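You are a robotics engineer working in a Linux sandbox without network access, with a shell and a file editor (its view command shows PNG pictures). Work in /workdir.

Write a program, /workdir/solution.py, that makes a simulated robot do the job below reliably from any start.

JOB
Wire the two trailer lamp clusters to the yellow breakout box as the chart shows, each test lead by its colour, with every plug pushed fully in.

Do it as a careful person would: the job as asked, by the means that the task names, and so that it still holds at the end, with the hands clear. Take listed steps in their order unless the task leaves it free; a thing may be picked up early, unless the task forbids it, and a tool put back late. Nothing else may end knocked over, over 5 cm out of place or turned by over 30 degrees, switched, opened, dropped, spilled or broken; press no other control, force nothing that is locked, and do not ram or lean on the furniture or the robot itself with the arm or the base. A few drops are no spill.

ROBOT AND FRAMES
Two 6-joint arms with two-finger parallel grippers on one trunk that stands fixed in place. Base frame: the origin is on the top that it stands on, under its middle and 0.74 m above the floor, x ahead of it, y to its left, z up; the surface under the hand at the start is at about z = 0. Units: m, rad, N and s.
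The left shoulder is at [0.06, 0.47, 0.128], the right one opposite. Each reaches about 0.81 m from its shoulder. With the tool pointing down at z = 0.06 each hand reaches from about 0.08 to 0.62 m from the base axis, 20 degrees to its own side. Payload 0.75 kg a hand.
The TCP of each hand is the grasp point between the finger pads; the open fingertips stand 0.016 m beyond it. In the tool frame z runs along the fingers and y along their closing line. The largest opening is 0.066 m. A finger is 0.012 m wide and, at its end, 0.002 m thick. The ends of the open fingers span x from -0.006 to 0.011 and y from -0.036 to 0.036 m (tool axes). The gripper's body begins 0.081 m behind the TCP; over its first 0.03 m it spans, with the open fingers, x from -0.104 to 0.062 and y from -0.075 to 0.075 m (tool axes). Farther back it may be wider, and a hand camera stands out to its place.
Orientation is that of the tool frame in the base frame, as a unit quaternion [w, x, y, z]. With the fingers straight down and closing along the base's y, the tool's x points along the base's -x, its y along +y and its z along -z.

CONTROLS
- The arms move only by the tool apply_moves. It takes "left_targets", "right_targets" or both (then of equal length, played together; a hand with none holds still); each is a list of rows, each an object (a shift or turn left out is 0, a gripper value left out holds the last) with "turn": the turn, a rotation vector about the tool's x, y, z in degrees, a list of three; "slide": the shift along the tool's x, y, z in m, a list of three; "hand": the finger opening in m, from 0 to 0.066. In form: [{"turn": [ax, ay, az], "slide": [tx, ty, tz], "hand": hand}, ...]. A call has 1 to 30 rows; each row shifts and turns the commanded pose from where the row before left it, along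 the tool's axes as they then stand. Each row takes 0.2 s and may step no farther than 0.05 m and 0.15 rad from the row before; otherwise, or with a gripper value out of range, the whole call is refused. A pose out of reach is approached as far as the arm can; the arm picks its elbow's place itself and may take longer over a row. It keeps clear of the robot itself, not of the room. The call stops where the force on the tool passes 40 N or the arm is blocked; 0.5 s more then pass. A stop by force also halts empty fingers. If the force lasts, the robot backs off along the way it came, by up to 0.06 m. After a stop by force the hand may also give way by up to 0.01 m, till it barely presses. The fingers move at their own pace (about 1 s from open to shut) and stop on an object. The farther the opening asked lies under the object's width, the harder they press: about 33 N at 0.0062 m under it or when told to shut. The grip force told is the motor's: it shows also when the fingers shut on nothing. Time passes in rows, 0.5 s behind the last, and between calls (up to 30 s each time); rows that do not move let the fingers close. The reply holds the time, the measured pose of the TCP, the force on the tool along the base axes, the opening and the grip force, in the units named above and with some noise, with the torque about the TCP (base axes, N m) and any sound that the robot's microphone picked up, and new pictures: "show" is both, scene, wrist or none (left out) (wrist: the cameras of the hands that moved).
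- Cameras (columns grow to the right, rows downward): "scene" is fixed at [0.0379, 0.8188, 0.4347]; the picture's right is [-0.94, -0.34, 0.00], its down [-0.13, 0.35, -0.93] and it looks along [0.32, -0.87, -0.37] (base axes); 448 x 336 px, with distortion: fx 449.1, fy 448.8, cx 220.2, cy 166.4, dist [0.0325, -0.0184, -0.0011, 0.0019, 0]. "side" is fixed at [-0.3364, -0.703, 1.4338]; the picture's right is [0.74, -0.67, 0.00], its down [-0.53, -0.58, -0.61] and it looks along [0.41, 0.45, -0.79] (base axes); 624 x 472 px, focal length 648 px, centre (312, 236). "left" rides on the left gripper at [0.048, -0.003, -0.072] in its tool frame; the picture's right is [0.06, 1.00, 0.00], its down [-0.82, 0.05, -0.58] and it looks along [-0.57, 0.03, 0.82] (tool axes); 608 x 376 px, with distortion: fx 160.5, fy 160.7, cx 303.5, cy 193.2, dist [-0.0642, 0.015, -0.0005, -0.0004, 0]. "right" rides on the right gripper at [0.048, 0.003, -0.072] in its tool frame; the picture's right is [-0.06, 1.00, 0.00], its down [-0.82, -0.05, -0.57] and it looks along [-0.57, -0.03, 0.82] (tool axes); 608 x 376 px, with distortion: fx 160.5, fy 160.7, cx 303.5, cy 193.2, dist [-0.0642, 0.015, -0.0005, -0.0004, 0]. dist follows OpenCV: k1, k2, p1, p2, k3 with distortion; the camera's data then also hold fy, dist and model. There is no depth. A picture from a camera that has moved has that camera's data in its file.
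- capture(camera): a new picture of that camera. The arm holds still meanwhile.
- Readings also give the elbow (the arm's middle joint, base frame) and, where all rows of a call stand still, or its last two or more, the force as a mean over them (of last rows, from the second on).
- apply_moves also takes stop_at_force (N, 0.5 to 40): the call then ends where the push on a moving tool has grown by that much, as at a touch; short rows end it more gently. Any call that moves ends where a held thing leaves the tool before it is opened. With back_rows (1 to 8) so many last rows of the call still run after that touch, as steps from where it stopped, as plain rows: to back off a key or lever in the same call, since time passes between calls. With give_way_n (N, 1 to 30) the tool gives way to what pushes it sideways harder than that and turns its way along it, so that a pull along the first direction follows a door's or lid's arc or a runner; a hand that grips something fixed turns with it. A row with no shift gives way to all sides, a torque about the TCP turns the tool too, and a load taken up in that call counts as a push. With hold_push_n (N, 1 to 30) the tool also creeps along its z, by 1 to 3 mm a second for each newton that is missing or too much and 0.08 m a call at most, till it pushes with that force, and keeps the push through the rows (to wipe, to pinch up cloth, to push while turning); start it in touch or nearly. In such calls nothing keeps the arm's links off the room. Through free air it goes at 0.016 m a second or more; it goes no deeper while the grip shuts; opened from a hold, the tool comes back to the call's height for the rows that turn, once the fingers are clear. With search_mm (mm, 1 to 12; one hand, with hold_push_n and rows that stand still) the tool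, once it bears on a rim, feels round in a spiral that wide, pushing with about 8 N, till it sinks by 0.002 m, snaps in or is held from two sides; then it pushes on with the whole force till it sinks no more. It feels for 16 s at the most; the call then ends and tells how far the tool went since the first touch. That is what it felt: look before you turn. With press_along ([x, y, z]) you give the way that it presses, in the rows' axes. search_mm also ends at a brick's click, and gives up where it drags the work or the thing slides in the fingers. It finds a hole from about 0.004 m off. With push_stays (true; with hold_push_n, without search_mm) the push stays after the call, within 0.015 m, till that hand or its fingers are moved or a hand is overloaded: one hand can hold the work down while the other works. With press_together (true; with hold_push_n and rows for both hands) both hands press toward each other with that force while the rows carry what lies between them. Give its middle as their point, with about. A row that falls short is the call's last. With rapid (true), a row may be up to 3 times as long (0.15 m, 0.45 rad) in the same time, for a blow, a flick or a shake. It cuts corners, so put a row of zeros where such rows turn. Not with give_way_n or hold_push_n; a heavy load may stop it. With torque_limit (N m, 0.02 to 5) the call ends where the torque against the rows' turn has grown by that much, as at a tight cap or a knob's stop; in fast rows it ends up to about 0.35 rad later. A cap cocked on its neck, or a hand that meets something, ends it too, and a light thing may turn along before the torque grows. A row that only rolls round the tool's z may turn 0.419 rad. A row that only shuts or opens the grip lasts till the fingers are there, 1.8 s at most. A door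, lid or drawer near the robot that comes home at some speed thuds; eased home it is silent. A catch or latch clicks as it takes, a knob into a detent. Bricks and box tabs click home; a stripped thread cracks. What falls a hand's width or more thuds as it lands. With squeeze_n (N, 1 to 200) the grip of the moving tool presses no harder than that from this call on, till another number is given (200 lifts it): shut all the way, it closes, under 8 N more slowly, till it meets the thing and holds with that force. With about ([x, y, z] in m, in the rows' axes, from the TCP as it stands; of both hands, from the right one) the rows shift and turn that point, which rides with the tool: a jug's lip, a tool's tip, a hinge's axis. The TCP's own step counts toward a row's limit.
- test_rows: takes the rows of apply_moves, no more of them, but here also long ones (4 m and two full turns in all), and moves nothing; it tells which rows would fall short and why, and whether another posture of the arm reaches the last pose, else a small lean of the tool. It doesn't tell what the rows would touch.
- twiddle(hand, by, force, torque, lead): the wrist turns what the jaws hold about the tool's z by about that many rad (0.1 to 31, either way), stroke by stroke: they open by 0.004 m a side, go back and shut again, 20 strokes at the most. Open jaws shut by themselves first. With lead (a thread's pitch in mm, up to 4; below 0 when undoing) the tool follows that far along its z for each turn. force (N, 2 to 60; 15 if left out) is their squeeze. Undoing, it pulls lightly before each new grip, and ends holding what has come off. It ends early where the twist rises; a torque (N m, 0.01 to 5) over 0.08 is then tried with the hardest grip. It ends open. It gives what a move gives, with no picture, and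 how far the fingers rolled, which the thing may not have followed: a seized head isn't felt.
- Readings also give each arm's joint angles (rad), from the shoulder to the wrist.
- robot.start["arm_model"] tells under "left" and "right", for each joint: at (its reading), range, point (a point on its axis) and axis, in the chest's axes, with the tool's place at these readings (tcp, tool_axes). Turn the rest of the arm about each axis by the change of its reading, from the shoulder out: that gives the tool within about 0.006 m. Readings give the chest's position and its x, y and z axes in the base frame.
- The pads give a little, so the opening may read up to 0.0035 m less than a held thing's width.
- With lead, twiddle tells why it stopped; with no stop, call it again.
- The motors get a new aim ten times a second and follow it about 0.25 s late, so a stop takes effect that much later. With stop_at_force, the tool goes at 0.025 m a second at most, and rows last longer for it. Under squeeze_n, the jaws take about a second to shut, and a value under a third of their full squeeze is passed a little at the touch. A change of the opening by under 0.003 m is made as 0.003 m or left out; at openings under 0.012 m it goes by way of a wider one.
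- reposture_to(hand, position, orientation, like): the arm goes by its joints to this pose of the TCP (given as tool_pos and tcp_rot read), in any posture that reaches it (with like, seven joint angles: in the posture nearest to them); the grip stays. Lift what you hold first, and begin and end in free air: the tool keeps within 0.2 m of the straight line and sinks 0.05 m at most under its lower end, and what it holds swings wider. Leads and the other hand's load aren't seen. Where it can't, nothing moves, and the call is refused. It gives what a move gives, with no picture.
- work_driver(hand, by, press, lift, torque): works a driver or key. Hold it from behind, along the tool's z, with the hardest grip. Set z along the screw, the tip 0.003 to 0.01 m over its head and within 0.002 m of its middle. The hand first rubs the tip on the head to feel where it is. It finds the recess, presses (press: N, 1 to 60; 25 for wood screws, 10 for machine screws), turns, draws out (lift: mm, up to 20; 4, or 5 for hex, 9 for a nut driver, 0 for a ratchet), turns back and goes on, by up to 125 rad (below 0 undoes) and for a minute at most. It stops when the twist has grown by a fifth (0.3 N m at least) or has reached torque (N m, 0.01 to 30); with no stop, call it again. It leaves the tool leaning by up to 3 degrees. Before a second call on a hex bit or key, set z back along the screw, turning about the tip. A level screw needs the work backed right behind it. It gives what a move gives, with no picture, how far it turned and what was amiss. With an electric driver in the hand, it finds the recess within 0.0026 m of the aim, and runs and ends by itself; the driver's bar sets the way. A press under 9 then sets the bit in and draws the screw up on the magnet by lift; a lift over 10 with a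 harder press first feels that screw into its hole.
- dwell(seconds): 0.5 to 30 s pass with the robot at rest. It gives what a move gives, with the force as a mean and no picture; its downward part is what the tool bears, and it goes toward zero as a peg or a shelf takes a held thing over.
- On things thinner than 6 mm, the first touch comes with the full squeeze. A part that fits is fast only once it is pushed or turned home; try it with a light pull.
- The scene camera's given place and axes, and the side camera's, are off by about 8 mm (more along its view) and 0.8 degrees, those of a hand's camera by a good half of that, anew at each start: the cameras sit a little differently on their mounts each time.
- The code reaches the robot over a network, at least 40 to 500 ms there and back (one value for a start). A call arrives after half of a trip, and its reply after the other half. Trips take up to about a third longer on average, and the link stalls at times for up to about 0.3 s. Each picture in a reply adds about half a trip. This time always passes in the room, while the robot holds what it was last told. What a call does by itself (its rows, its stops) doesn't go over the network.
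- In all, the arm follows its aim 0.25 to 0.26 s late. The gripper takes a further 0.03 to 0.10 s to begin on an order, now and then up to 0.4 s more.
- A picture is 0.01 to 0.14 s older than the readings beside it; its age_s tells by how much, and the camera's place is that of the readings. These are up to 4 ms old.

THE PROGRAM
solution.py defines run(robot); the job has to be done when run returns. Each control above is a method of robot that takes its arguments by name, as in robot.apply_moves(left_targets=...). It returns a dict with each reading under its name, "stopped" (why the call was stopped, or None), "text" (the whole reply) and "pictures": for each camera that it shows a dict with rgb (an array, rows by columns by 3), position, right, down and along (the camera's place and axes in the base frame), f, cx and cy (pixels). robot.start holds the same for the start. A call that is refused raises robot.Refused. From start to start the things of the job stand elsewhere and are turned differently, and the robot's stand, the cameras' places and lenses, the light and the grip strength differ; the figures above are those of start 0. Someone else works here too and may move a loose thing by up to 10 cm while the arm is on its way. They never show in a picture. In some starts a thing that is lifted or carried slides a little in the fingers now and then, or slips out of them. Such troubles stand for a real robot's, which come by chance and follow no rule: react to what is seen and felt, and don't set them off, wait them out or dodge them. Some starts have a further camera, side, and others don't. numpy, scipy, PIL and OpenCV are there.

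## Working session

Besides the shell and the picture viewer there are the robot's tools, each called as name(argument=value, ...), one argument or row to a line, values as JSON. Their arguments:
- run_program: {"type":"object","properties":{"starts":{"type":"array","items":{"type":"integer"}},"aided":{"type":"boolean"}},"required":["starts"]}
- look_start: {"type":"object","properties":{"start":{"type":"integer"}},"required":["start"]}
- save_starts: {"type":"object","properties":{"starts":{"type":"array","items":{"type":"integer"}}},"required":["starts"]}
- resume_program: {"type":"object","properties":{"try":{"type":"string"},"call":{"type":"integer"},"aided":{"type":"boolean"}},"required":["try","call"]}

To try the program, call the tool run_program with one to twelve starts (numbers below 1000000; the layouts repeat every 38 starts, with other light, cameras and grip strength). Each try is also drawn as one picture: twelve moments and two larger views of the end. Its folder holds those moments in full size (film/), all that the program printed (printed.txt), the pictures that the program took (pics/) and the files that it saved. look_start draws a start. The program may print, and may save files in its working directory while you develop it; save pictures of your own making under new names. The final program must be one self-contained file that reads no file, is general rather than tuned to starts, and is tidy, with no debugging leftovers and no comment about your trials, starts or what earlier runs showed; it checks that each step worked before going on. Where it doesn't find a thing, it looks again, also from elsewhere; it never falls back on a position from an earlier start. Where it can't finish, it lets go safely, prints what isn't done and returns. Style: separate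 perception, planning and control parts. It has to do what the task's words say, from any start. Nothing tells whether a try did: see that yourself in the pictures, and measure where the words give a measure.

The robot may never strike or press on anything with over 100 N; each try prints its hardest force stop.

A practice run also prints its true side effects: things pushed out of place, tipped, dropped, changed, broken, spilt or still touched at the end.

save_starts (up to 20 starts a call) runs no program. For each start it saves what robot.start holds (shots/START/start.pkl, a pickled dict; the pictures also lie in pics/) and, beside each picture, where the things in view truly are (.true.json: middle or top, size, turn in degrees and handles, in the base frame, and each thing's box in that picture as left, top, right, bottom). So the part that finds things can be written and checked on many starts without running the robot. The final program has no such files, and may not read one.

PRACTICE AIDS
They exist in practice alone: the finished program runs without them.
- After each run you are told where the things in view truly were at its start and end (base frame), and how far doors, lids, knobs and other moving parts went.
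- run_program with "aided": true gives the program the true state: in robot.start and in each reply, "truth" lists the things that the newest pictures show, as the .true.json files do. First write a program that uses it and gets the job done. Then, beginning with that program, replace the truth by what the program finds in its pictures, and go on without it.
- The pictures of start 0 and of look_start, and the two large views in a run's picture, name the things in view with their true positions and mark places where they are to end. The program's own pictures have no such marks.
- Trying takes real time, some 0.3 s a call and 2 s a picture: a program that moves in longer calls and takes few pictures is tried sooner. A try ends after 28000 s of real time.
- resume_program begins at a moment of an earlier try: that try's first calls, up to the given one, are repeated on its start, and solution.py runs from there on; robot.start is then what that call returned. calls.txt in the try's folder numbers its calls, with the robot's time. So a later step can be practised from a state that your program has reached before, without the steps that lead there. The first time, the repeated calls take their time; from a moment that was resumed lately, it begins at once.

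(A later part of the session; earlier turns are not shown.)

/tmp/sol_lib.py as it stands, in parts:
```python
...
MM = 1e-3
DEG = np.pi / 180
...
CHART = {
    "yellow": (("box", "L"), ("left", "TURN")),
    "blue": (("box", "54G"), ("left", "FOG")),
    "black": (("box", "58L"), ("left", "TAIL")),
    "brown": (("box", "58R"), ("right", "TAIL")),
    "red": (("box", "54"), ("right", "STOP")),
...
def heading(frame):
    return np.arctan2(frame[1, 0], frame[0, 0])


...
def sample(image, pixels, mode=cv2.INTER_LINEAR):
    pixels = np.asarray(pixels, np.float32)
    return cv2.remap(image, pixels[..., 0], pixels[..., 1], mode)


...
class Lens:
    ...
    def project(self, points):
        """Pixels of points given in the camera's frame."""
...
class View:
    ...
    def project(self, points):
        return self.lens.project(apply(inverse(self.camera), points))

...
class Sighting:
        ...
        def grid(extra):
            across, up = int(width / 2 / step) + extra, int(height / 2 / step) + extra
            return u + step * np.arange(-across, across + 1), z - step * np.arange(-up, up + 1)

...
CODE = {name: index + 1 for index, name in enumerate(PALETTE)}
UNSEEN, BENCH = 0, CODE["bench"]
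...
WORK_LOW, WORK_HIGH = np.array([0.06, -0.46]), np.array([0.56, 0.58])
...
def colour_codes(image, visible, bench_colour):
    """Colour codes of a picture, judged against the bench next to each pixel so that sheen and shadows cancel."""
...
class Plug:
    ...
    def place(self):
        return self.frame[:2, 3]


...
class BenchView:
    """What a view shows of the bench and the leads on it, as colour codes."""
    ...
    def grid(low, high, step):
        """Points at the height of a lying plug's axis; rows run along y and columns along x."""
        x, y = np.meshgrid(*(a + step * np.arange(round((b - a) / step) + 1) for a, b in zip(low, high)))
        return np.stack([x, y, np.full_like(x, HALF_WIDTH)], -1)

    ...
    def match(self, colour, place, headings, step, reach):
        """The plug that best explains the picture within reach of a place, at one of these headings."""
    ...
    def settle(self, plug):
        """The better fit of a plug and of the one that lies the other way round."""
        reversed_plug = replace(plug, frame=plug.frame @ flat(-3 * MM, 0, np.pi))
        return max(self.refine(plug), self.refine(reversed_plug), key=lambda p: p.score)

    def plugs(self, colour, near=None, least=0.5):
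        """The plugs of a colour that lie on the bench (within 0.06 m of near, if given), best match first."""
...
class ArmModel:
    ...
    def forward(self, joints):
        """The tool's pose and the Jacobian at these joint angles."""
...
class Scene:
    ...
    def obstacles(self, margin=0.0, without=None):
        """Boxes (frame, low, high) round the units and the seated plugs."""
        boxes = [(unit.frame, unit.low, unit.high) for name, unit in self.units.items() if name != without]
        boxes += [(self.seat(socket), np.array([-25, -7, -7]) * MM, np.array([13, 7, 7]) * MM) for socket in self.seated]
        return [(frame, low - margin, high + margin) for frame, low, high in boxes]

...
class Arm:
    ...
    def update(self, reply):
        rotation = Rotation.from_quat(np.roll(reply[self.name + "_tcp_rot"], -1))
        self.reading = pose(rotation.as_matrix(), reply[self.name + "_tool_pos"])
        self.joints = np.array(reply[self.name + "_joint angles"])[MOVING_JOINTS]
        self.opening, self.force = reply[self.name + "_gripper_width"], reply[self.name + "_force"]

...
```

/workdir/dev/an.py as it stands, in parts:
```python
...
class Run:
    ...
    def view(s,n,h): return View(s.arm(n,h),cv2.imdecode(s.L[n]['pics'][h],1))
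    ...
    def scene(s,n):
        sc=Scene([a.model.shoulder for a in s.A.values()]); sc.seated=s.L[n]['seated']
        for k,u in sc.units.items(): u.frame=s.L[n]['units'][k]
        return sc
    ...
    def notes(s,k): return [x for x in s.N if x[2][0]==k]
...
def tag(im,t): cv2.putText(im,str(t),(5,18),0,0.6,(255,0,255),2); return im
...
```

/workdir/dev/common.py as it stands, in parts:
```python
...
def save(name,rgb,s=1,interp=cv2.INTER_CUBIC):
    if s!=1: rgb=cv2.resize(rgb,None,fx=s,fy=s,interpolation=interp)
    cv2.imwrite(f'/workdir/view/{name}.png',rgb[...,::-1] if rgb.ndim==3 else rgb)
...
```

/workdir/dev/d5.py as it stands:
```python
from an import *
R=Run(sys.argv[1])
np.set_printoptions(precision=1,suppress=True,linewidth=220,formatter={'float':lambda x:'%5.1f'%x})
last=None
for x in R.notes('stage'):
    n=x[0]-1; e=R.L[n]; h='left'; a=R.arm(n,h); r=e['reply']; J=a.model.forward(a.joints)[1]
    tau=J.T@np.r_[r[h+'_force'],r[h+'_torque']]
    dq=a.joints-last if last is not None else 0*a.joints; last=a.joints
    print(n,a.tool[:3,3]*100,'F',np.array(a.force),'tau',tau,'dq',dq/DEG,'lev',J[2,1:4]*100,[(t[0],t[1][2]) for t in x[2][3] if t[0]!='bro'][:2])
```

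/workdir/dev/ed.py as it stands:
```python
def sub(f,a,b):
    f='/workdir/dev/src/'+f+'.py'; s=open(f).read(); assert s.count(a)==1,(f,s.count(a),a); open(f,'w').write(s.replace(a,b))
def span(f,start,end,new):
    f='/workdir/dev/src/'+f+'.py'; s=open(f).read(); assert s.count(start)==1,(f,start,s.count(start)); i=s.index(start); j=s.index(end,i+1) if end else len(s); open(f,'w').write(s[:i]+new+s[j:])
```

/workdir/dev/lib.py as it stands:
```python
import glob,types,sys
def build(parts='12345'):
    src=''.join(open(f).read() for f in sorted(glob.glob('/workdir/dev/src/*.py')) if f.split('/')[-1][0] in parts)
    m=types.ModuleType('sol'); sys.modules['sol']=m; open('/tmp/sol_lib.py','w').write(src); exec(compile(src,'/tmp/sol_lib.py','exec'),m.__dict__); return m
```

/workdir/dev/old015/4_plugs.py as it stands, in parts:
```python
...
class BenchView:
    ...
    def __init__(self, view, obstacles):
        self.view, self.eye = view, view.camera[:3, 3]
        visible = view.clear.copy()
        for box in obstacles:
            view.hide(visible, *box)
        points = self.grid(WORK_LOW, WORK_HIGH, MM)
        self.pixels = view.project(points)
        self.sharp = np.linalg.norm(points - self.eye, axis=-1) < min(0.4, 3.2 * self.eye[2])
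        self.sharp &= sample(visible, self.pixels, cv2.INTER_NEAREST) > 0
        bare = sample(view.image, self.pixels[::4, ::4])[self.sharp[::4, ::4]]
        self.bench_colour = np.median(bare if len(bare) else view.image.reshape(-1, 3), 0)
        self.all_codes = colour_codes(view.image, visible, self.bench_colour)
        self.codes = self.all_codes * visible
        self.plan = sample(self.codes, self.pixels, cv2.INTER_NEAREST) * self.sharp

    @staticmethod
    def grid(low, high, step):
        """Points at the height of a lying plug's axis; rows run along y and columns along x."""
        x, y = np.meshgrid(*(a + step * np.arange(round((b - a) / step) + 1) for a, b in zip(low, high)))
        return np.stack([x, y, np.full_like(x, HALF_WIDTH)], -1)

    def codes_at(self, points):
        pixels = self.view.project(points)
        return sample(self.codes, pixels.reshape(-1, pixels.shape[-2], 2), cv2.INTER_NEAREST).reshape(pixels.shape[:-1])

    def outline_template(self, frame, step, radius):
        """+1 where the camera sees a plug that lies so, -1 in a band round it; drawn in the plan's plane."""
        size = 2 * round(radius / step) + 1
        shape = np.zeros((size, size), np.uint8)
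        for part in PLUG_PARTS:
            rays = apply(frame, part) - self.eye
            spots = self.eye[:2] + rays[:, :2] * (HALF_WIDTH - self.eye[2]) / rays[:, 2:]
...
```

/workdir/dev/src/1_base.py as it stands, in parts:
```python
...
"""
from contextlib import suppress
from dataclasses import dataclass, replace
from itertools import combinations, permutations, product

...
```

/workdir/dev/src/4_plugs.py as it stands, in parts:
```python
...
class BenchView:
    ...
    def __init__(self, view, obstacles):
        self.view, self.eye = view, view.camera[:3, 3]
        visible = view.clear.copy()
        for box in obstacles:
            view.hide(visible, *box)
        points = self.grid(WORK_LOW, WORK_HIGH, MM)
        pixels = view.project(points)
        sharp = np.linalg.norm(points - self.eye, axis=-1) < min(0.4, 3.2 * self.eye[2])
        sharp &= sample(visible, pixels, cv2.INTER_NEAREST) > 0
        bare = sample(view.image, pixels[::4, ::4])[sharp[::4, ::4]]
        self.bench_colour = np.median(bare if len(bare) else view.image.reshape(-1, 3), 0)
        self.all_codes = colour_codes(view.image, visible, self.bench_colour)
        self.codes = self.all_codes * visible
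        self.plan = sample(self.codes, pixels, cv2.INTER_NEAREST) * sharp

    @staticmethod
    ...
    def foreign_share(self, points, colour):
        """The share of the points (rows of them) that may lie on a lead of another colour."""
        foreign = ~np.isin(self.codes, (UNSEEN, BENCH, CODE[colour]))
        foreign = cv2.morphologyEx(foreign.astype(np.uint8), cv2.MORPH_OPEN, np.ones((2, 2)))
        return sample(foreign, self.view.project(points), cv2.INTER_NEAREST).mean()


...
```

View /workdir/view/a.png

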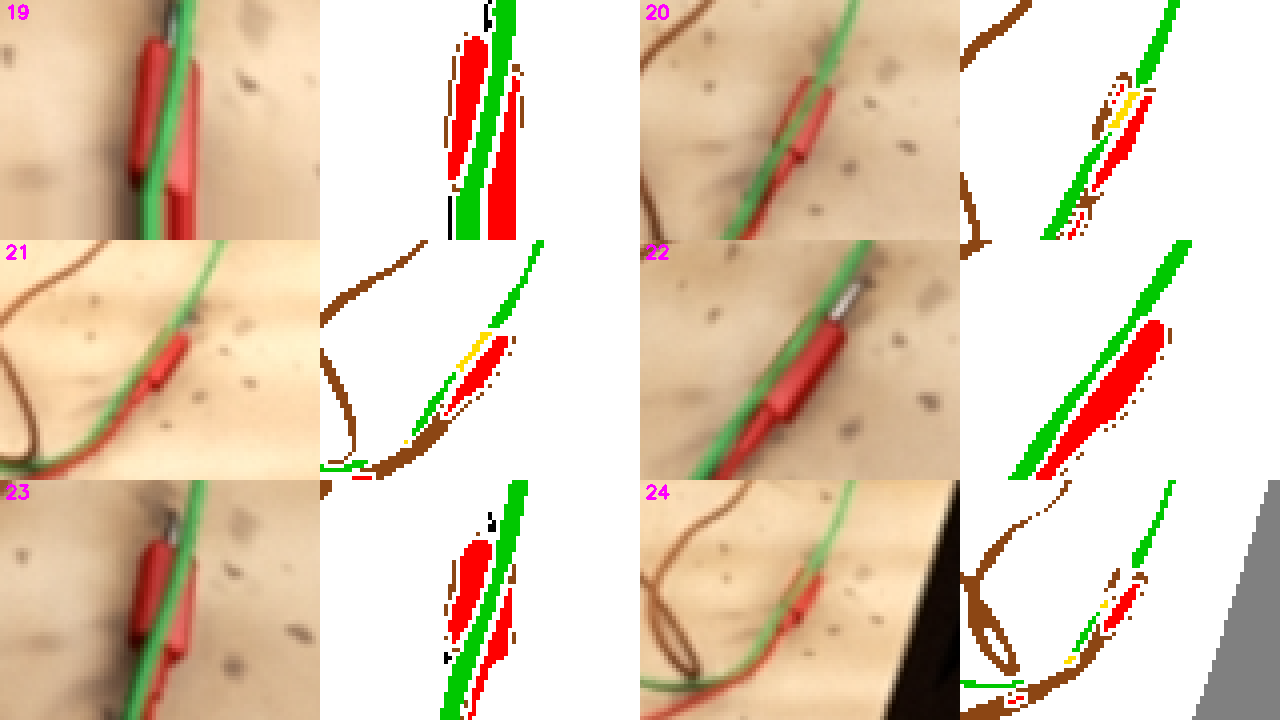

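```bash
cd /workdir/dev; mkdir -p old052; cp src/* old052/; cat > e.py <<'EOF'
from ed import *
sub('1_base','from contextlib import suppress\n','from contextlib import suppress\nfrom copy import copy\n')
sub('4_plugs','''        pixels = view.project(points)
        sharp = np.linalg.norm(points - self.eye, axis=-1) < min(0.4, 3.2 * self.eye[2])
        sharp &= sample(visible, pixels, cv2.INTER_NEAREST) > 0
        bare = sample(view.image, pixels[::4, ::4])[sharp[::4, ::4]]
        self.bench_colour = np.median(bare if len(bare) else view.image.reshape(-1, 3), 0)
        self.all_codes = colour_codes(view.image, visible, self.bench_colour)
        self.codes = self.all_codes * visible
        self.plan = sample(self.codes, pixels, cv2.INTER_NEAREST) * sharp
''','''        self.pixels = view.project(points)
        self.sharp = np.linalg.norm(points - self.eye, axis=-1) < min(0.4, 3.2 * self.eye[2])
        self.sharp &= sample(visible, self.pixels, cv2.INTER_NEAREST) > 0
        bare = sample(view.image, self.pixels[::4, ::4])[self.sharp[::4, ::4]]
        self.bench_colour = np.median(bare if len(bare) else view.image.reshape(-1, 3), 0)
        self.all_codes = colour_codes(view.image, visible, self.bench_colour)
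        self.set_codes(self.all_codes * visible)

    def set_codes(self, codes):
        """Keeps the codes as the camera sees them, and as a plan of the bench."""
        self.codes, self.plan = codes, sample(codes, self.pixels, cv2.INTER_NEAREST) * self.sharp

    def foreign(self, colour):
        """A mask of what may be leads of other colours."""
        foreign = ~np.isin(self.codes, (UNSEEN, BENCH, CODE[colour]))
        return cv2.morphologyEx(foreign.astype(np.uint8), cv2.MORPH_OPEN, np.ones((2, 2)))

    def uncovered(self, colour):
        """This view without the other leads: what they hide is unseen, or of this colour where that shows on both sides."""
        own = (self.codes == CODE[colour]).astype(np.uint8)
        bridged = cv2.morphologyEx(own, cv2.MORPH_CLOSE, cv2.getStructuringElement(cv2.MORPH_ELLIPSE, (13, 13)))
        bench = copy(self)
        bench.set_codes(np.where(cv2.dilate(self.foreign(colour), np.ones((5, 5))) > own, bridged * CODE[colour], self.codes))
        return bench
''')
sub('4_plugs','''        foreign = ~np.isin(self.codes, (UNSEEN, BENCH, CODE[colour]))
        foreign = cv2.morphologyEx(foreign.astype(np.uint8), cv2.MORPH_OPEN, np.ones((2, 2)))
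        return sample(foreign, self.view.project(points), cv2.INTER_NEAREST).mean()
''','''        return sample(self.foreign(colour), self.view.project(points), cv2.INTER_NEAREST).mean()
''')
EOF
python e.py; cat > d6.py <<'EOF'
from an import *
np.set_printoptions(precision=3)
R=Run('051_start1020'); o=[]
LUT=np.uint8([(128,128,128),(255,255,255),(0,0,0),(0,0,255),(0,200,0),(255,220,0),(140,70,20),(255,0,0)])
for n in (19,20,21,22,23,24):
  for h in ('right',):
    v=R.view(n,h); b=BenchView(v,R.scene(n).obstacles(3*MM)).uncovered('red'); x,y=np.round(v.project(np.array([0.262,-0.059,0.007]))).astype(int)
    c=lambda im:cv2.resize(cv2.getRectSubPix(im,(80,60),(float(x)-0.5,float(y)-0.5))[::-1,::-1],None,fx=4,fy=4,interpolation=cv2.INTER_NEAREST)
    o+=[tag(c(v.rgb),n),c(LUT[b.codes])]
    print(n,[(p.place,round(heading(p.frame)/DEG),round(p.score,2)) for p in b.plugs('red',least=0.3)])
save('a',grid(o,4))
for n in (19,20,21,22,23,24):
  for h in ('left','right'):
    b=BenchView(R.view(n,h),R.scene(n).obstacles(3*MM))
    print(n,h,[(c,p.place,round(p.score,2)) for c in CHART for p in b.uncovered(c).plugs(c,least=0.45) if -0.2<p.place[1]<0.45])
EOF
python d6.py
```

```text
19 [(array([ 0.336, -0.282]), 132, 0.59), (array([ 0.325, -0.287]), 93, 0.58), (array([ 0.262, -0.06 ]), 148, 0.56)]
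20 [(array([ 0.334, -0.281]), 144, 0.6), (array([ 0.26, -0.06]), -30, 0.38)]
21 [(array([ 0.242, -0.371]), 46, 0.46), (array([ 0.265, -0.06 ]), -26, 0.35)]
22 [(array([ 0.327, -0.279]), 46, 0.59), (array([ 0.362, -0.348]), -66, 0.58), (array([ 0.382, -0.328]), -40, 0.58), (array([ 0.256, -0.403]), 43, 0.55), (array([ 0.234, -0.408]), 154, 0.55), (array([ 0.234, -0.369]), -151, 0.44)]
23 [(array([ 0.262, -0.061]), -32, 0.58), (array([ 0.336, -0.293]), 37, 0.57), (array([ 0.329, -0.281]), -135, 0.56)]
24 []
19 left []
19 right [('red', array([ 0.262, -0.06 ]), 0.56)]
20 left [('yellow', array([0.391, 0.397]), 0.46), ('black', array([0.154, 0.42 ]), 0.49)]
20 right []
21 left [('yellow', array([0.391, 0.39 ]), 0.48)]
21 right [('brown', array([ 0.21 , -0.004]), 0.59)]
22 left []
22 right []
23 left []
23 right [('black', array([0.571, 0.017]), 0.61), ('red', array([ 0.262, -0.061]), 0.58)]
24 left [('black', array([0.111, 0.379]), 0.48), ('black', array([0.141, 0.407]), 0.45)]
24 right [('brown', array([ 0.257, -0.058]), 0.57), ('brown', array([0.371, 0.142]), 0.5), ('brown', array([0.243, 0.004]), 0.45)]
```

View /workdir/view/a.png

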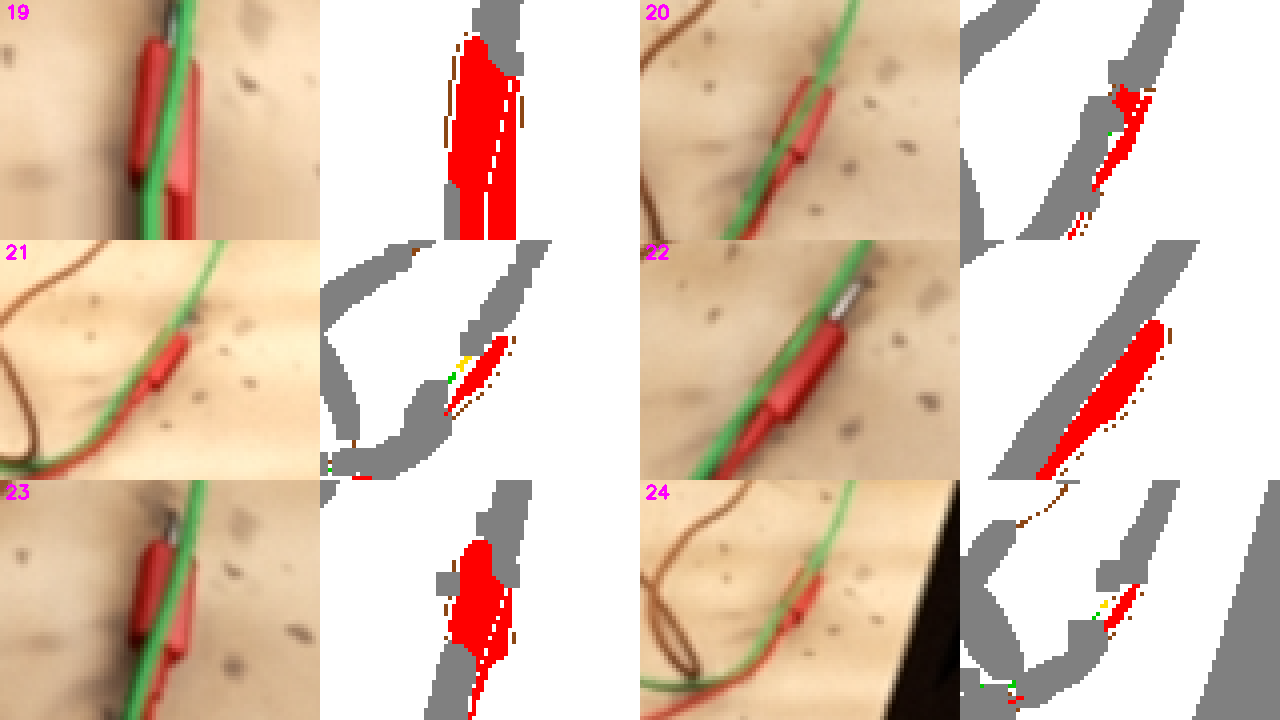

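```bash
cd /workdir/dev; cat > d7.py <<'EOF'
from an import *
np.set_printoptions(precision=3)
R=Run('051_start1020'); o=[]
for n in (19,20,21,22,23,24):
    v=R.view(n,'right'); b0=BenchView(v,R.scene(n).obstacles(3*MM))
    for b in (b0,b0.uncovered('red')):
        m=(b.plan==CODE['red']).astype(np.float32); s=cv2.GaussianBlur(m,(0,0),5); w=cv2.GaussianBlur(m,(0,0),15)
        i,j=np.round((np.array([0.262,-0.059])-WORK_LOW)/MM).astype(int)
        p=b.settle(b.match('red',np.array([0.262,-0.059]),np.arange(0,360,15)*DEG,MM,12*MM))
        print(n,'dens %.2f wide %.2f'%(s[j-8:j+8,i-8:i+8].max(),w[j,i]),'big area',(s>0.5).sum(),((s>0.5)&(w<0.55)).sum(),p.place,round(heading(p.frame)/DEG),round(p.score,2))
EOF
python d7.py
```

```text
19 dens 0.42 wide 0.12 big area 723 723 [ 0.262 -0.061] 143 0.3
19 dens 0.79 wide 0.21 big area 981 981 [ 0.262 -0.061] 140 0.53
20 dens 0.37 wide 0.09 big area 953 953 [ 0.264 -0.062] -29 0.22
20 dens 0.55 wide 0.13 big area 986 986 [ 0.26 -0.06] -30 0.38
21 dens 0.57 wide 0.14 big area 216 216 [ 0.261 -0.06 ] -29 0.35
21 dens 0.57 wide 0.14 big area 216 216 [ 0.265 -0.06 ] -26 0.35
22 dens 0.66 wide 0.18 big area 5142 3335 [ 0.26  -0.061] -35 0.5
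22 dens 0.66 wide 0.18 big area 5301 2933 [ 0.261 -0.06 ] -32 0.45
23 dens 0.48 wide 0.14 big area 779 779 [ 0.263 -0.062] -32 0.34
23 dens 0.81 wide 0.23 big area 1053 1053 [ 0.262 -0.061] -32 0.58
24 dens 0.44 wide 0.10 big area 0 0 [ 0.257 -0.057] -29 0.18
24 dens 0.44 wide 0.10 big area 0 0 [ 0.271 -0.065] -24 0.22
```

```bash
cd /workdir/runs; ls 048_start1018 043_start71; sed -n 400,410p 048_start1018/calls.txt | cut -c1-300; cat 048_start1018/printed.txt | uniq -c; grep -h aloft 04[0-3]_*/notes.txt | awk '{print $NF}' | tr -d '()' | python -c "
import sys,numpy as np
F=np.array([[float(x) for x in l.split(',')] for l in sys.stdin]); print(len(F)); print(np.percentile(F,[0,1,5,50,95,99,100],axis=0).round(1))"; grep -h snag 04[0-3]_*/notes.txt | head -30
```

```text
043_start71:
calls.txt
film.png
notes.txt
printed.txt
solution.py

048_start1018:
calls.txt
film.png
printed.txt
solution.py
400 770.6 s apply_moves
401 771.6 s apply_moves
402 772.5 s apply_moves
403 773.5 s apply_moves
404 776.0 s apply_moves
405 779.9 s apply_moves
406 783.7 s apply_moves
407 788.9 s apply_moves
408 795.5 s apply_moves
409 797.6 s apply_moves
410 798.7 s apply_moves
      1 Trying anew: the yellow plug is not held well.
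      5 Trying anew: a cord is caught.
      1 Trying anew: the brown plug was not where it could be gripped.
      1 Trying anew: a cord is caught.
      1 Trying anew: stopped in row 1 (left hand): the held thing left the tool; the commanded pose is now the measured one.
      4 Trying anew: a cord is caught.
      1 Trying anew: the grip on the brown plug is not clean.
      1 Trying anew: the brown plug was not where it could be gripped.
      3 Trying anew: a cord is caught.
      1 Trying anew: the brown plug is not held well.
      1 Trying anew: the brown plug was not where it could be gripped.
      1 Trying anew: a cord is caught.
      1 Trying anew: the brown plug was not where it could be gripped.
102
[[ -6.3 -15.6 -11.9]
 [ -6.3 -14.  -10.3]
 [ -5.8 -11.6  -9.4]
 [ -2.6   0.6  -7.2]
 [  0.9   6.6  -4.1]
 [  1.3  11.4  -3.6]
 [  1.7  11.8  -3.2]]
642 t1119 snag (-21.4,-16.1,7.34,-42.1,2.61,-37.5) (2.3,14.3,-0.7) (0.278,0.0645,0.0947)
672 t1159 snag (-16.7,-10.7,17.6,-38.7,0.369,-32.5) (6.7,-7.5,-6.3) (0.282,0.0205,0.0342)
600 t922 snag (-24.2,-20.4,9.64,-44.6,1.76,-39.8) (6.9,13,1.2) (0.269,0.122,0.071)
639 t1025 snag (0.56,4.59,54.8,52.9,-73.2,3.6) (1.6,4.7,-17) (0.386,0.0562,0.151)
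682 t1096 snag (7.22,-7.54,58.5,84.1,-65.8,-17.8) (1.3,10.6,-17.3) (0.379,0.0762,0.178)
```

```bash
cd /workdir/dev; python d5.py 052_start1018 | cut -c1-210
```

```text
32 [ 36.8  22.4   4.1] F [  0.9   1.8  -7.2] tau [ -0.6   2.7   1.8   0.2  -0.2  -0.0] dq [  0.0   0.0   0.0  -0.0   0.0   0.0] lev [-38.2 -23.1  -7.8] []
34 [ 38.0  23.2   6.6] F [  8.6 -10.5  -9.3] tau [  1.0   2.8  -2.1  -0.1  -2.4   0.1] dq [  1.9  -7.2  10.3 -18.2  -8.7   0.9] lev [-37.8 -26.2  -9.5] []
36 [ 38.6  24.0   8.8] F [  8.1 -10.6 -16.0] tau [  1.2   5.7   0.4   0.5  -2.5   0.1] dq [ -0.2  -6.8  11.9 -25.0  -8.5   6.9] lev [-37.4 -29.2  -9.4] [('yel', 42.0), ('blu', 41.0)]
66 [ 37.0  17.3   4.0] F [  6.4  -3.6  -6.4] tau [ -0.7   1.9  -0.8  -0.3  -1.3   0.0] dq [  5.2  16.8 -23.0  31.1  12.5  -8.6] lev [-41.2 -24.8  -9.3] []
68 [ 37.7  17.4   7.0] F [  6.3 -11.9  -4.7] tau [  1.6   1.3  -3.0  -0.5  -2.2   0.1] dq [  1.0  -5.4   5.9 -12.1  -3.8   1.7] lev [-41.2 -27.3 -10.3] []
70 [ 38.7  17.7   9.6] F [  6.1 -12.3  -6.8] tau [  1.9   2.5  -2.2  -0.4  -2.1   0.1] dq [ -0.4  -4.8   6.2 -14.7  -4.5   3.9] lev [-41.6 -30.0 -10.6] []
72 [ 38.9  17.8  12.3] F [  9.5 -15.3 -14.7] tau [  2.3   5.8  -1.0  -0.1  -3.8   0.1] dq [  2.5  -0.6   2.8 -12.9   7.2  11.0] lev [-40.8 -29.5 -11.9] []
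102 [ 37.3  23.6   3.8] F [  0.1   2.2  -6.8] tau [ -0.5   2.5   2.0   0.5  -0.2  -0.1] dq [ -8.4   7.0  -8.2  40.5   2.5 -10.7] lev [-37.1 -22.4  -8.9] []
104 [ 38.5  24.0   7.7] F [  5.6 -11.4  -4.0] tau [  2.1   0.9  -3.1  -0.5  -2.1   0.1] dq [  0.4  -9.3  10.3 -19.3  -9.0   0.5] lev [-37.5 -27.3  -9.8] []
106 [ 39.0  24.6  11.9] F [  6.7  -9.6  -3.8] tau [  1.8   1.3  -2.5  -0.6  -1.9   0.1] dq [ -0.1  -7.8   9.0 -22.6  -2.8   8.8] lev [-37.2 -31.1 -10.2] []
108 [ 39.0  24.6  15.2] F [  5.4  -8.3  -6.3] tau [  1.6   2.6  -0.7  -0.3  -2.1   0.0] dq [  3.0  -0.7   2.4 -11.4   9.7   9.6] lev [-36.4 -30.6 -11.3] []
110 [ 38.8  24.8  19.5] F [  1.3  -1.8  -9.7] tau [  0.4   3.7   2.7   1.2  -1.9   0.1] dq [  1.4  -3.0   0.5  -5.3   6.7   0.0] lev [-35.7 -31.6 -12.4] []
112 [ 38.6  24.1  20.9] F [  1.4  -5.2 -22.1] tau [  1.6   8.6   6.2   2.4  -4.2   0.0] dq [  0.9  -1.1  -1.1  -0.1   0.6  -3.2] lev [-36.0 -32.4 -12.9] []
139 [ 37.7  24.2   4.7] F [ -0.4   0.8  -7.5] tau [ -0.1   2.7   2.1   0.1   0.1  -0.1] dq [-18.8  15.9 -22.7  89.6 -12.6 -69.0] lev [-38.8 -27.1  -3.2] []
141 [ 38.6  23.9   8.4] F [  8.4  -8.5  -3.5] tau [  0.8   0.8  -3.0  -0.5  -1.8   0.1] dq [  8.9  -7.9  12.3 -40.0 -10.2  34.2] lev [-38.5 -30.7  -8.1] []
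143 [ 39.0  23.9  11.6] F [  7.9  -8.5  -4.0] tau [  1.1   1.3  -2.3  -0.6  -1.6   0.1] dq [  5.4  -1.8   7.4 -32.1   6.4  28.0] lev [-37.6 -30.7 -10.2] []
145 [ 38.9  23.9  15.2] F [  6.0  -9.5  -3.0] tau [  1.8   1.4  -2.2  -0.8  -1.7   0.1] dq [  3.2  -1.0   2.8 -12.0  10.4  10.5] lev [-36.5 -30.2 -11.4] []
147 [ 38.9  24.1  19.4] F [  1.0   0.6  -7.9] tau [ -0.3   2.9   2.5   1.2  -1.3   0.1] dq [  0.9  -2.5   0.0  -5.1   6.5  -0.1] lev [-36.2 -31.2 -12.5] []
149 [ 38.9  24.2  22.4] F [  0.5   1.2  -6.5] tau [ -0.4   2.4   2.4   1.1  -1.0   0.1] dq [  0.1  -3.2  -1.1  -0.9   0.8  -3.3] lev [-36.2 -32.9 -13.4] []
151 [ 39.0  24.1  25.3] F [ -0.1   0.1  -6.3] tau [  0.1   2.3   2.2   1.1  -1.0   0.1] dq [  0.1  -2.0  -1.7  -1.2   1.5  -2.6] lev [-36.3 -34.0 -14.2] []
153 [ 39.0  23.8  29.2] F [ -1.0   0.0  -6.8] tau [  0.2   2.4   2.6   0.9  -0.6  -0.0] dq [ -0.7  -5.2  -3.1   1.7  -4.6  -8.5] lev [-36.8 -37.3 -15.0] []
155 [ 39.3  23.9  33.1] F [  0.2  -3.0  -4.5] tau [  0.7   2.2   1.5   0.6  -0.6   0.0] dq [ -1.5  -4.2  -4.3   3.3  -5.2  -8.4] lev [-37.3 -40.1 -15.3] []
157 [ 39.3  23.7  36.8] F [ -1.5  -1.0  -6.7] tau [  0.5   2.5   2.8   0.9  -0.3  -0.1] dq [ -0.6  -2.8  -4.8   4.4  -3.8  -9.1] lev [-37.7 -41.9 -15.3] []
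159 [ 39.3  23.8  40.6] F [ -1.1  -2.0  -6.9] tau [  0.6   2.9   3.0   0.9  -0.2  -0.1] dq [ -1.3  -2.1  -5.5   5.4  -3.9  -8.8] lev [-38.0 -43.4 -14.7] []
161 [ 39.6  23.5  44.1] F [ -2.1  -0.2  -6.3] tau [  0.3   2.1   2.8   0.8   0.3  -0.1] dq [ -1.4  -0.5  -6.5   7.3  -3.3 -10.4] lev [-38.7 -44.3 -13.9] []
163 [ 39.5  23.4  47.9] F [ -1.6  -1.5  -6.7] tau [  0.5   2.8   3.0   0.9   0.4  -0.0] dq [ -1.0   0.0  -7.3   8.3  -1.9 -11.0] lev [-39.0 -44.6 -12.8] []
165 [ 39.1  23.7  52.1] F [ -4.4   6.2  -9.0] tau [ -0.9   0.5   3.3   0.6   1.6  -0.1] dq [ -1.1   0.3  -8.4   9.7  -0.5 -11.9] lev [-38.8 -44.3 -11.5] []
```

```bash
cd /workdir/dev; cat > d8.py <<'EOF'
from an import *
np.set_printoptions(precision=1,suppress=True,linewidth=220,formatter={'float':lambda x:'%5.2f'%x})
for name in ['032_start2','032_start20','032_start22','032_start26','032_start32','032_start9','034_start34','036_start3','041_start36','051_start1020','052_start1018']:
    try: R=Run(name)
    except Exception as e: print(name,e); continue
    n0=R.notes('STEP')[0][0] if R.notes('STEP') else len(R.L)
    for h in('left','right'):
        a=R.A[h]; T=[];N=[]
        for e in R.L[1:]:
            r=e['reply']
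            if h+'_torque' not in r: continue
            a.update(r); T.append(a.model.forward(a.joints)[1].T@np.r_[r[h+'_force'],r[h+'_torque']]); N.append((e['n'],a.reading[2,3],a.opening))
        T=np.array(T);N=np.array(N); early=N[:,0]<=n0; held=(N[:,1]>0.07)&(N[:,2]<0.015)
        print(name,h[0],early.sum(),'min',T[early,:3].min(0),'max',T[early,:3].max(0),'| held',held.sum(),*((np.percentile(T[held,1],[0,90,99,100]),np.percentile(abs(T[held,0]),[90,99,100]),np.percentile(T[held,2],[0,90,99,100])) if held.sum() else ()))
EOF
python d8.py
```

```text
032_start2 l 16 min [-1.41 -1.48 -3.64] max [ 1.14  2.82  3.54] | held 0
032_start2 r 16 min [-1.61 -1.34 -3.76] max [ 1.57  1.40  3.83] | held 19 [-1.24  2.49  2.75  2.75] [ 1.12  1.21  1.23] [-3.92  3.29  3.52  3.53]
032_start20 l 16 min [-1.26 -1.47 -3.30] max [ 0.44  2.66  3.22] | held 34 [-0.39  2.03  2.55  2.69] [ 1.46  2.42  2.58] [-4.94  4.32  4.90  5.00]
032_start20 r 16 min [-1.70 -1.38 -3.85] max [ 1.94  1.01  4.20] | held 0
032_start22 l 16 min [-1.63 -1.92 -3.99] max [ 0.56  3.16  4.08] | held 23 [-1.32  2.41  2.87  2.88] [ 1.74  2.85  3.04] [-6.09  4.65  5.51  5.54]
032_start22 r 16 min [-1.48 -1.26 -3.85] max [ 1.47  1.27  3.86] | held 0
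032_start26 l 16 min [-1.41 -1.57 -3.98] max [ 0.82  3.05  4.29] | held 31 [-0.89  3.05  3.20  3.21] [ 1.66  2.97  3.04] [-5.69  5.54  5.70  5.72]
032_start26 r 16 min [-1.54 -1.42 -3.32] max [ 1.85  1.08  3.89] | held 0
032_start32 l 24 min [-1.47 -1.40 -2.92] max [ 1.62  2.00  3.45] | held 19 [-1.89  1.66  2.91  2.99] [ 1.36  1.58  1.62] [-4.25  3.82  4.28  4.36]
032_start32 r 24 min [-3.05 -1.40 -4.68] max [ 2.39  1.37  4.36] | held 0
032_start9 l 16 min [-1.60 -1.54 -3.22] max [ 1.01  2.75  3.63] | held 21 [-0.88  1.73  2.51  2.59] [ 1.59  2.60  2.72] [-5.55  4.77  5.10  5.13]
032_start9 r 16 min [-1.63 -1.10 -3.12] max [ 1.47  1.11  3.76] | held 0
034_start34 l 16 min [-1.89 -1.80 -4.14] max [ 0.56  2.91  4.26] | held 38 [-1.82  2.91  3.09  3.12] [ 2.30  2.75  2.75] [-4.67  3.55  4.67  4.75]
034_start34 r 16 min [-1.56 -0.80 -3.29] max [ 1.28  0.60  3.36] | held 24 [-1.24  2.19  2.30  2.31] [ 1.07  1.45  1.52] [-1.58  2.06  2.37  2.38]Traceback (most recent call last):
  File "/workdir/dev/d8.py", line 14, in <module>
    print(name,h[0],early.sum(),'min',T[early,:3].min(0),'max',T[early,:3].max(0),'| held',held.sum(),*((np.percentile(T[held,1],[0,90,99,100]),np.percentile(abs(T[held,0]),[90,99,100]),np.percentile(T[held,2],[0,90,99,100])) if held.sum() else ()))
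                                      ~~~~~~~~~~~~~~~^^^
    return umr_minimum(a, axis, None, out, keepdims, initial, where)
ValueError: zero-size array to reduction operation minimum which has no identity
```

```bash
cd /workdir/dev; sed -i "s/early=N\[:,0\]<=n0/early=np.arange(len(N))<16/; s/for name in \[.*/for name in ['025_start2','028_start2','030_start20','034_start22','036_start3','041_start36','051_start1020','052_start1018']:/" d8.py; python d8.py
```

```text
025_start2 'left'
028_start2 l 8 min [-0.08  0.04  0.47] max [ 1.13  2.90  6.85] | held 0
028_start2 r 8 min [-0.14 -0.12 -1.20] max [ 0.22  0.40 -0.34] | held 0
030_start20 l 3 min [ 0.09 -1.40 -1.33] max [ 0.91  0.06  2.10] | held 0
030_start20 r 3 min [-0.17  0.59 -3.40] max [ 0.17  1.36 -2.41] | held 0
034_start22 l 16 min [-1.50 -1.95 -3.56] max [ 0.75  2.81  4.07] | held 66 [-1.70  2.44  3.67  3.74] [ 2.07  2.99  3.00] [-4.55  3.42  4.55  4.74]
034_start22 r 16 min [-1.50 -1.26 -3.85] max [ 1.53  1.28  4.10] | held 56 [-1.56  2.54  4.32  4.56] [ 2.44  2.75  2.91] [-5.57  3.39  4.33  4.39]
036_start3 l 7 min [ 0.55 -1.62 -4.61] max [ 2.49  2.67  0.23] | held 3 [-0.66  0.69  0.93  0.95] [ 2.45  2.49  2.49] [-4.61 -3.75 -3.70 -3.69]
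036_start3 r 7 min [-0.22 -1.42 -1.97] max [ 0.21 -0.49 -0.54] | held 0
041_start36 l 16 min [-1.37 -1.60 -3.04] max [ 0.60  0.82  3.66] | held 6 [ 0.04  1.53  1.90  1.94] [ 1.49  1.71  1.73] [-4.34  3.29  4.24  4.35]
041_start36 r 16 min [-0.22 -0.17 -4.28] max [ 0.69  3.23  1.62] | held 0
051_start1020 l 16 min [-1.27 -1.60 -2.27] max [ 0.97  1.83  3.22] | held 0
051_start1020 r 16 min [-2.05 -1.09 -3.40] max [ 2.05  1.03  3.53] | held 0
052_start1018 l 16 min [-1.43 -2.15 -2.95] max [ 1.65  3.07  3.38] | held 40 [-1.95  5.68  7.49  8.58] [ 1.89  2.66  2.92] [-3.10  3.30  5.56  6.21]
052_start1018 r 16 min [-1.97 -1.08 -3.38] max [ 1.64  1.29  4.22] | held 8 [-0.55  1.41  3.83  4.10] [ 1.40  1.63  1.66] [-5.19  2.68  3.72  3.83]
```

```bash
cd /workdir/dev; cat > d8.py <<'EOF'
from an import *
np.set_printoptions(precision=1,suppress=True,linewidth=220,formatter={'float':lambda x:'%5.2f'%x})
A=[]
for name in ['032_start2','032_start20','032_start22','032_start26','032_start32','032_start9','034_start34','034_start22','036_start3','041_start36','051_start1020','052_start1018']:
    R=Run(name)
    for h in('left','right'):
        a=R.A[h]
        for e in R.L[1:]:
            r=e['reply']
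            if h+'_torque' not in r or e['name']=='capture': continue
            a.update(r); J=a.model.forward(a.joints)[1]; t=J.T@np.r_[r[h+'_force'],r[h+'_torque']]
            if a.reading[2,3]>0.07:
                A.append((-J[2,1],t[1]))
                if t[1]>3.4: print(name,h,e['n'],a.reading[:3,3],'lever %.2f tau %.2f'%(-J[2,1],t[1]),'F',np.array(a.force),round(a.opening,3),[x[2][0] for x in R.N if abs(x[0]-e['n'])<3])
A=np.array(A)
for lo in np.arange(0.1,0.7,0.05):
    m=(A[:,0]>lo)&(A[:,0]<lo+0.05)
    if m.sum(): print('%.2f'%lo,m.sum(),np.sort(A[m,1])[-6:])
EOF
python d8.py
```

```text
034_start22 left 288 [ 0.35  0.02  0.14] lever 0.53 tau 3.64 F [ 1.00 -0.80 -7.10] 0.012 []
034_start22 left 294 [ 0.36  0.01  0.38] lever 0.53 tau 3.74 F [ 1.10 -3.60 -5.00] 0.012 []
034_start22 left 296 [ 0.36  0.01  0.45] lever 0.53 tau 3.45 F [-0.20 -2.10 -5.20] 0.012 ['aloft']
034_start22 right 29 [ 0.29  0.10  0.09] lever 0.61 tau 4.11 F [ 0.00  0.70 -7.30] 0.012 []
034_start22 right 30 [ 0.29  0.10  0.11] lever 0.61 tau 4.56 F [ 0.50  1.00 -8.00] 0.012 []
034_start22 right 31 [ 0.29  0.10  0.14] lever 0.61 tau 3.74 F [-2.60 -4.00 -6.70] 0.012 []
034_start22 right 93 [ 0.43 -0.19  0.07] lever 0.45 tau 3.46 F [-0.40 -0.20 -8.30] 0.024 ['plugs', 'STEP']
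052_start1018 left 36 [ 0.38  0.24  0.09] lever 0.37 tau 5.67 F [ 8.10 -10.60 -16.00] 0.012 ['stage', 'stage', 'snag', 'aside']
052_start1018 left 38 [ 0.38  0.24  0.09] lever 0.37 tau 5.76 F [ 7.10 -9.00 -16.00] 0.012 ['stage', 'snag', 'aside']
052_start1018 left 72 [ 0.39  0.18  0.12] lever 0.41 tau 5.78 F [ 9.50 -15.30 -14.70] 0.002 ['stage', 'stage', 'snag', 'aside']
052_start1018 left 74 [ 0.39  0.18  0.12] lever 0.41 tau 5.77 F [ 9.60 -13.40 -14.60] 0.002 ['stage', 'snag', 'aside']
052_start1018 left 110 [ 0.39  0.25  0.19] lever 0.36 tau 3.73 F [ 1.30 -1.80 -9.70] 0.012 ['stage', 'stage']
052_start1018 left 112 [ 0.39  0.24  0.21] lever 0.36 tau 8.58 F [ 1.40 -5.20 -22.10] 0.012 ['stage', 'stage', 'snag', 'aside']
052_start1018 right 206 [ 0.24  0.05  0.07] lever 0.54 tau 4.10 F [ 1.00 -0.20 -8.00] 0.012 []
0.10 2 [-0.39 -0.37]
0.15 1265 [ 1.08  1.09  1.15  1.15  1.17  1.21]
0.20 14 [ 1.01  1.12  1.35  1.39  1.58  1.60]
0.25 115 [ 1.69  1.73  1.76  1.83  1.84  2.00]
0.30 121 [ 2.13  2.14  2.21  2.23  2.26  2.37]
0.35 224 [ 2.97  3.07  3.73  5.67  5.76  8.58]
0.40 145 [ 3.00  3.05  3.16  3.46  5.77  5.78]
0.45 129 [ 2.95  3.05  3.11  3.12  3.15  3.23]
0.50 97 [ 3.17  3.37  3.45  3.64  3.74  4.10]
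0.55 48 [ 2.69  2.88  3.05  3.16  3.17  3.21]
0.60 10 [ 1.06  1.23  1.66  3.74  4.11  4.56]
```

```bash
cd /workdir/dev; cat > d8.py <<'EOF'
from an import *
np.set_printoptions(precision=1,suppress=True,linewidth=220,formatter={'float':lambda x:'%5.1f'%x})
for name in ['032_start2','032_start20','032_start22','032_start26','032_start32','032_start9','034_start34','034_start22','036_start3','041_start36','051_start1020','052_start1018']:
    R=Run(name)
    for h in('left','right'):
        a=R.A[h]; A=[]
        for e in R.L[1:]:
            r=e['reply']
            if h+'_torque' not in r or e['name']=='capture': continue
            a.update(r); J=a.model.forward(a.joints)[1]; t=J.T@np.r_[r[h+'_force'],r[h+'_torque']]
            if a.reading[2,3]>0.03: A.append((t[1]/-J[2,1],-J[2,1]*100,a.reading[2,3]*100))
        A=np.array(A); B=A[A[:,2]>7]
        print(name,h,np.sort(B[:,0])[[0,1,-3,-2,-1]],B[B[:,0].argmax()],'| low',A[A[:,0].argmax()])
EOF
python d8.py
```

```text
032_start2 left [ -4.2  -4.1   2.4   4.8   7.7] [  7.7  36.9   9.1] | low [  7.7  36.9   9.1]
032_start2 right [ -4.4  -3.3   5.8   6.6   6.7] [  6.7  41.2   9.6] | low [  6.7  41.2   9.6]
032_start20 left [ -5.1  -4.1   4.8   5.7   7.0] [  7.0  37.9   8.6] | low [  7.0  37.9   8.6]
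032_start20 right [ -4.5  -3.9   2.1   2.2   2.2] [  2.2  45.4   9.1] | low [  2.2  45.4   9.1]
032_start22 left [ -5.1  -4.5   7.1   7.3   7.6] [  7.6  41.5  17.8] | low [  7.8  37.1   5.5]
032_start22 right [ -4.1  -3.0   1.6   2.1   3.1] [  3.1  40.7   8.9] | low [  3.1  40.7   8.9]
032_start26 left [ -5.4  -4.7   6.4   7.4   7.7] [  7.7  36.9   7.8] | low [  7.7  37.8   5.7]
032_start26 right [ -4.6  -3.7   2.3   2.5   2.9] [  2.9  36.9  10.2] | low [  2.9  36.9  10.2]
032_start32 left [ -5.0  -4.9   6.3   6.8   7.1] [  7.1  28.3   8.7] | low [  7.4  42.9   4.9]
032_start32 right [ -4.6  -4.1   2.8   2.9   3.8] [  3.8  19.1  25.3] | low [  3.8  19.1  25.3]
032_start9 left [ -4.3  -3.9   5.5   6.1   7.3] [  7.3  37.7   8.6] | low [  7.3  37.7   8.6]
032_start9 right [ -3.6  -2.6   1.9   2.2   2.7] [  2.7  40.9   8.6] | low [  2.7  40.9   8.6]
034_start34 left [ -5.1  -4.6   6.7   7.0   7.3] [  7.3  41.2  29.9] | low [  7.3  41.2  29.9]
034_start34 right [ -3.9  -3.7   6.1   6.4   6.5] [  6.5  34.5  31.7] | low [  6.5  34.5  31.7]
034_start22 left [ -5.2  -4.4   6.8   6.9   7.0] [  7.0  53.1  37.7] | low [  7.7  52.2   4.7]
034_start22 right [ -4.5  -4.3   7.4   7.8   7.9] [  7.9  37.4  11.7] | low [  7.9  37.4  11.7]
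036_start3 left [ -1.1  -0.6  -1.1  -0.6   1.7] [  1.7  57.2  14.8] | low [  4.5  59.6   6.9]
036_start3 right [ -4.9  -4.8  -3.4  -2.8  -1.7] [ -1.7  29.3  14.9] | low [ -1.7  29.3  14.9]
041_start36 left [ -0.8  -0.2   4.4   6.6   7.3] [  7.3  38.0  18.6] | low [  7.8  53.8   4.4]
041_start36 right [ -2.4  -1.8   6.1   6.3   7.1] [  7.1  45.7   7.8] | low [  7.1  45.7   7.8]
051_start1020 left [ -5.5  -4.4   6.2   6.2   6.7] [  6.7  27.3   8.9] | low [  6.7  27.3   8.9]
051_start1020 right [ -3.6  -3.4   4.6   4.8   4.9] [  4.9  54.5  15.0] | low [  4.9  54.5  15.0]
052_start1018 left [ -5.8  -5.5  15.2  15.4  23.9] [ 23.9  36.0  20.6] | low [ 23.9  36.0  20.6]
052_start1018 right [ -3.5  -2.9   6.1   6.1   7.6] [  7.6  53.7   7.2] | low [  7.6  53.7   7.2]
```

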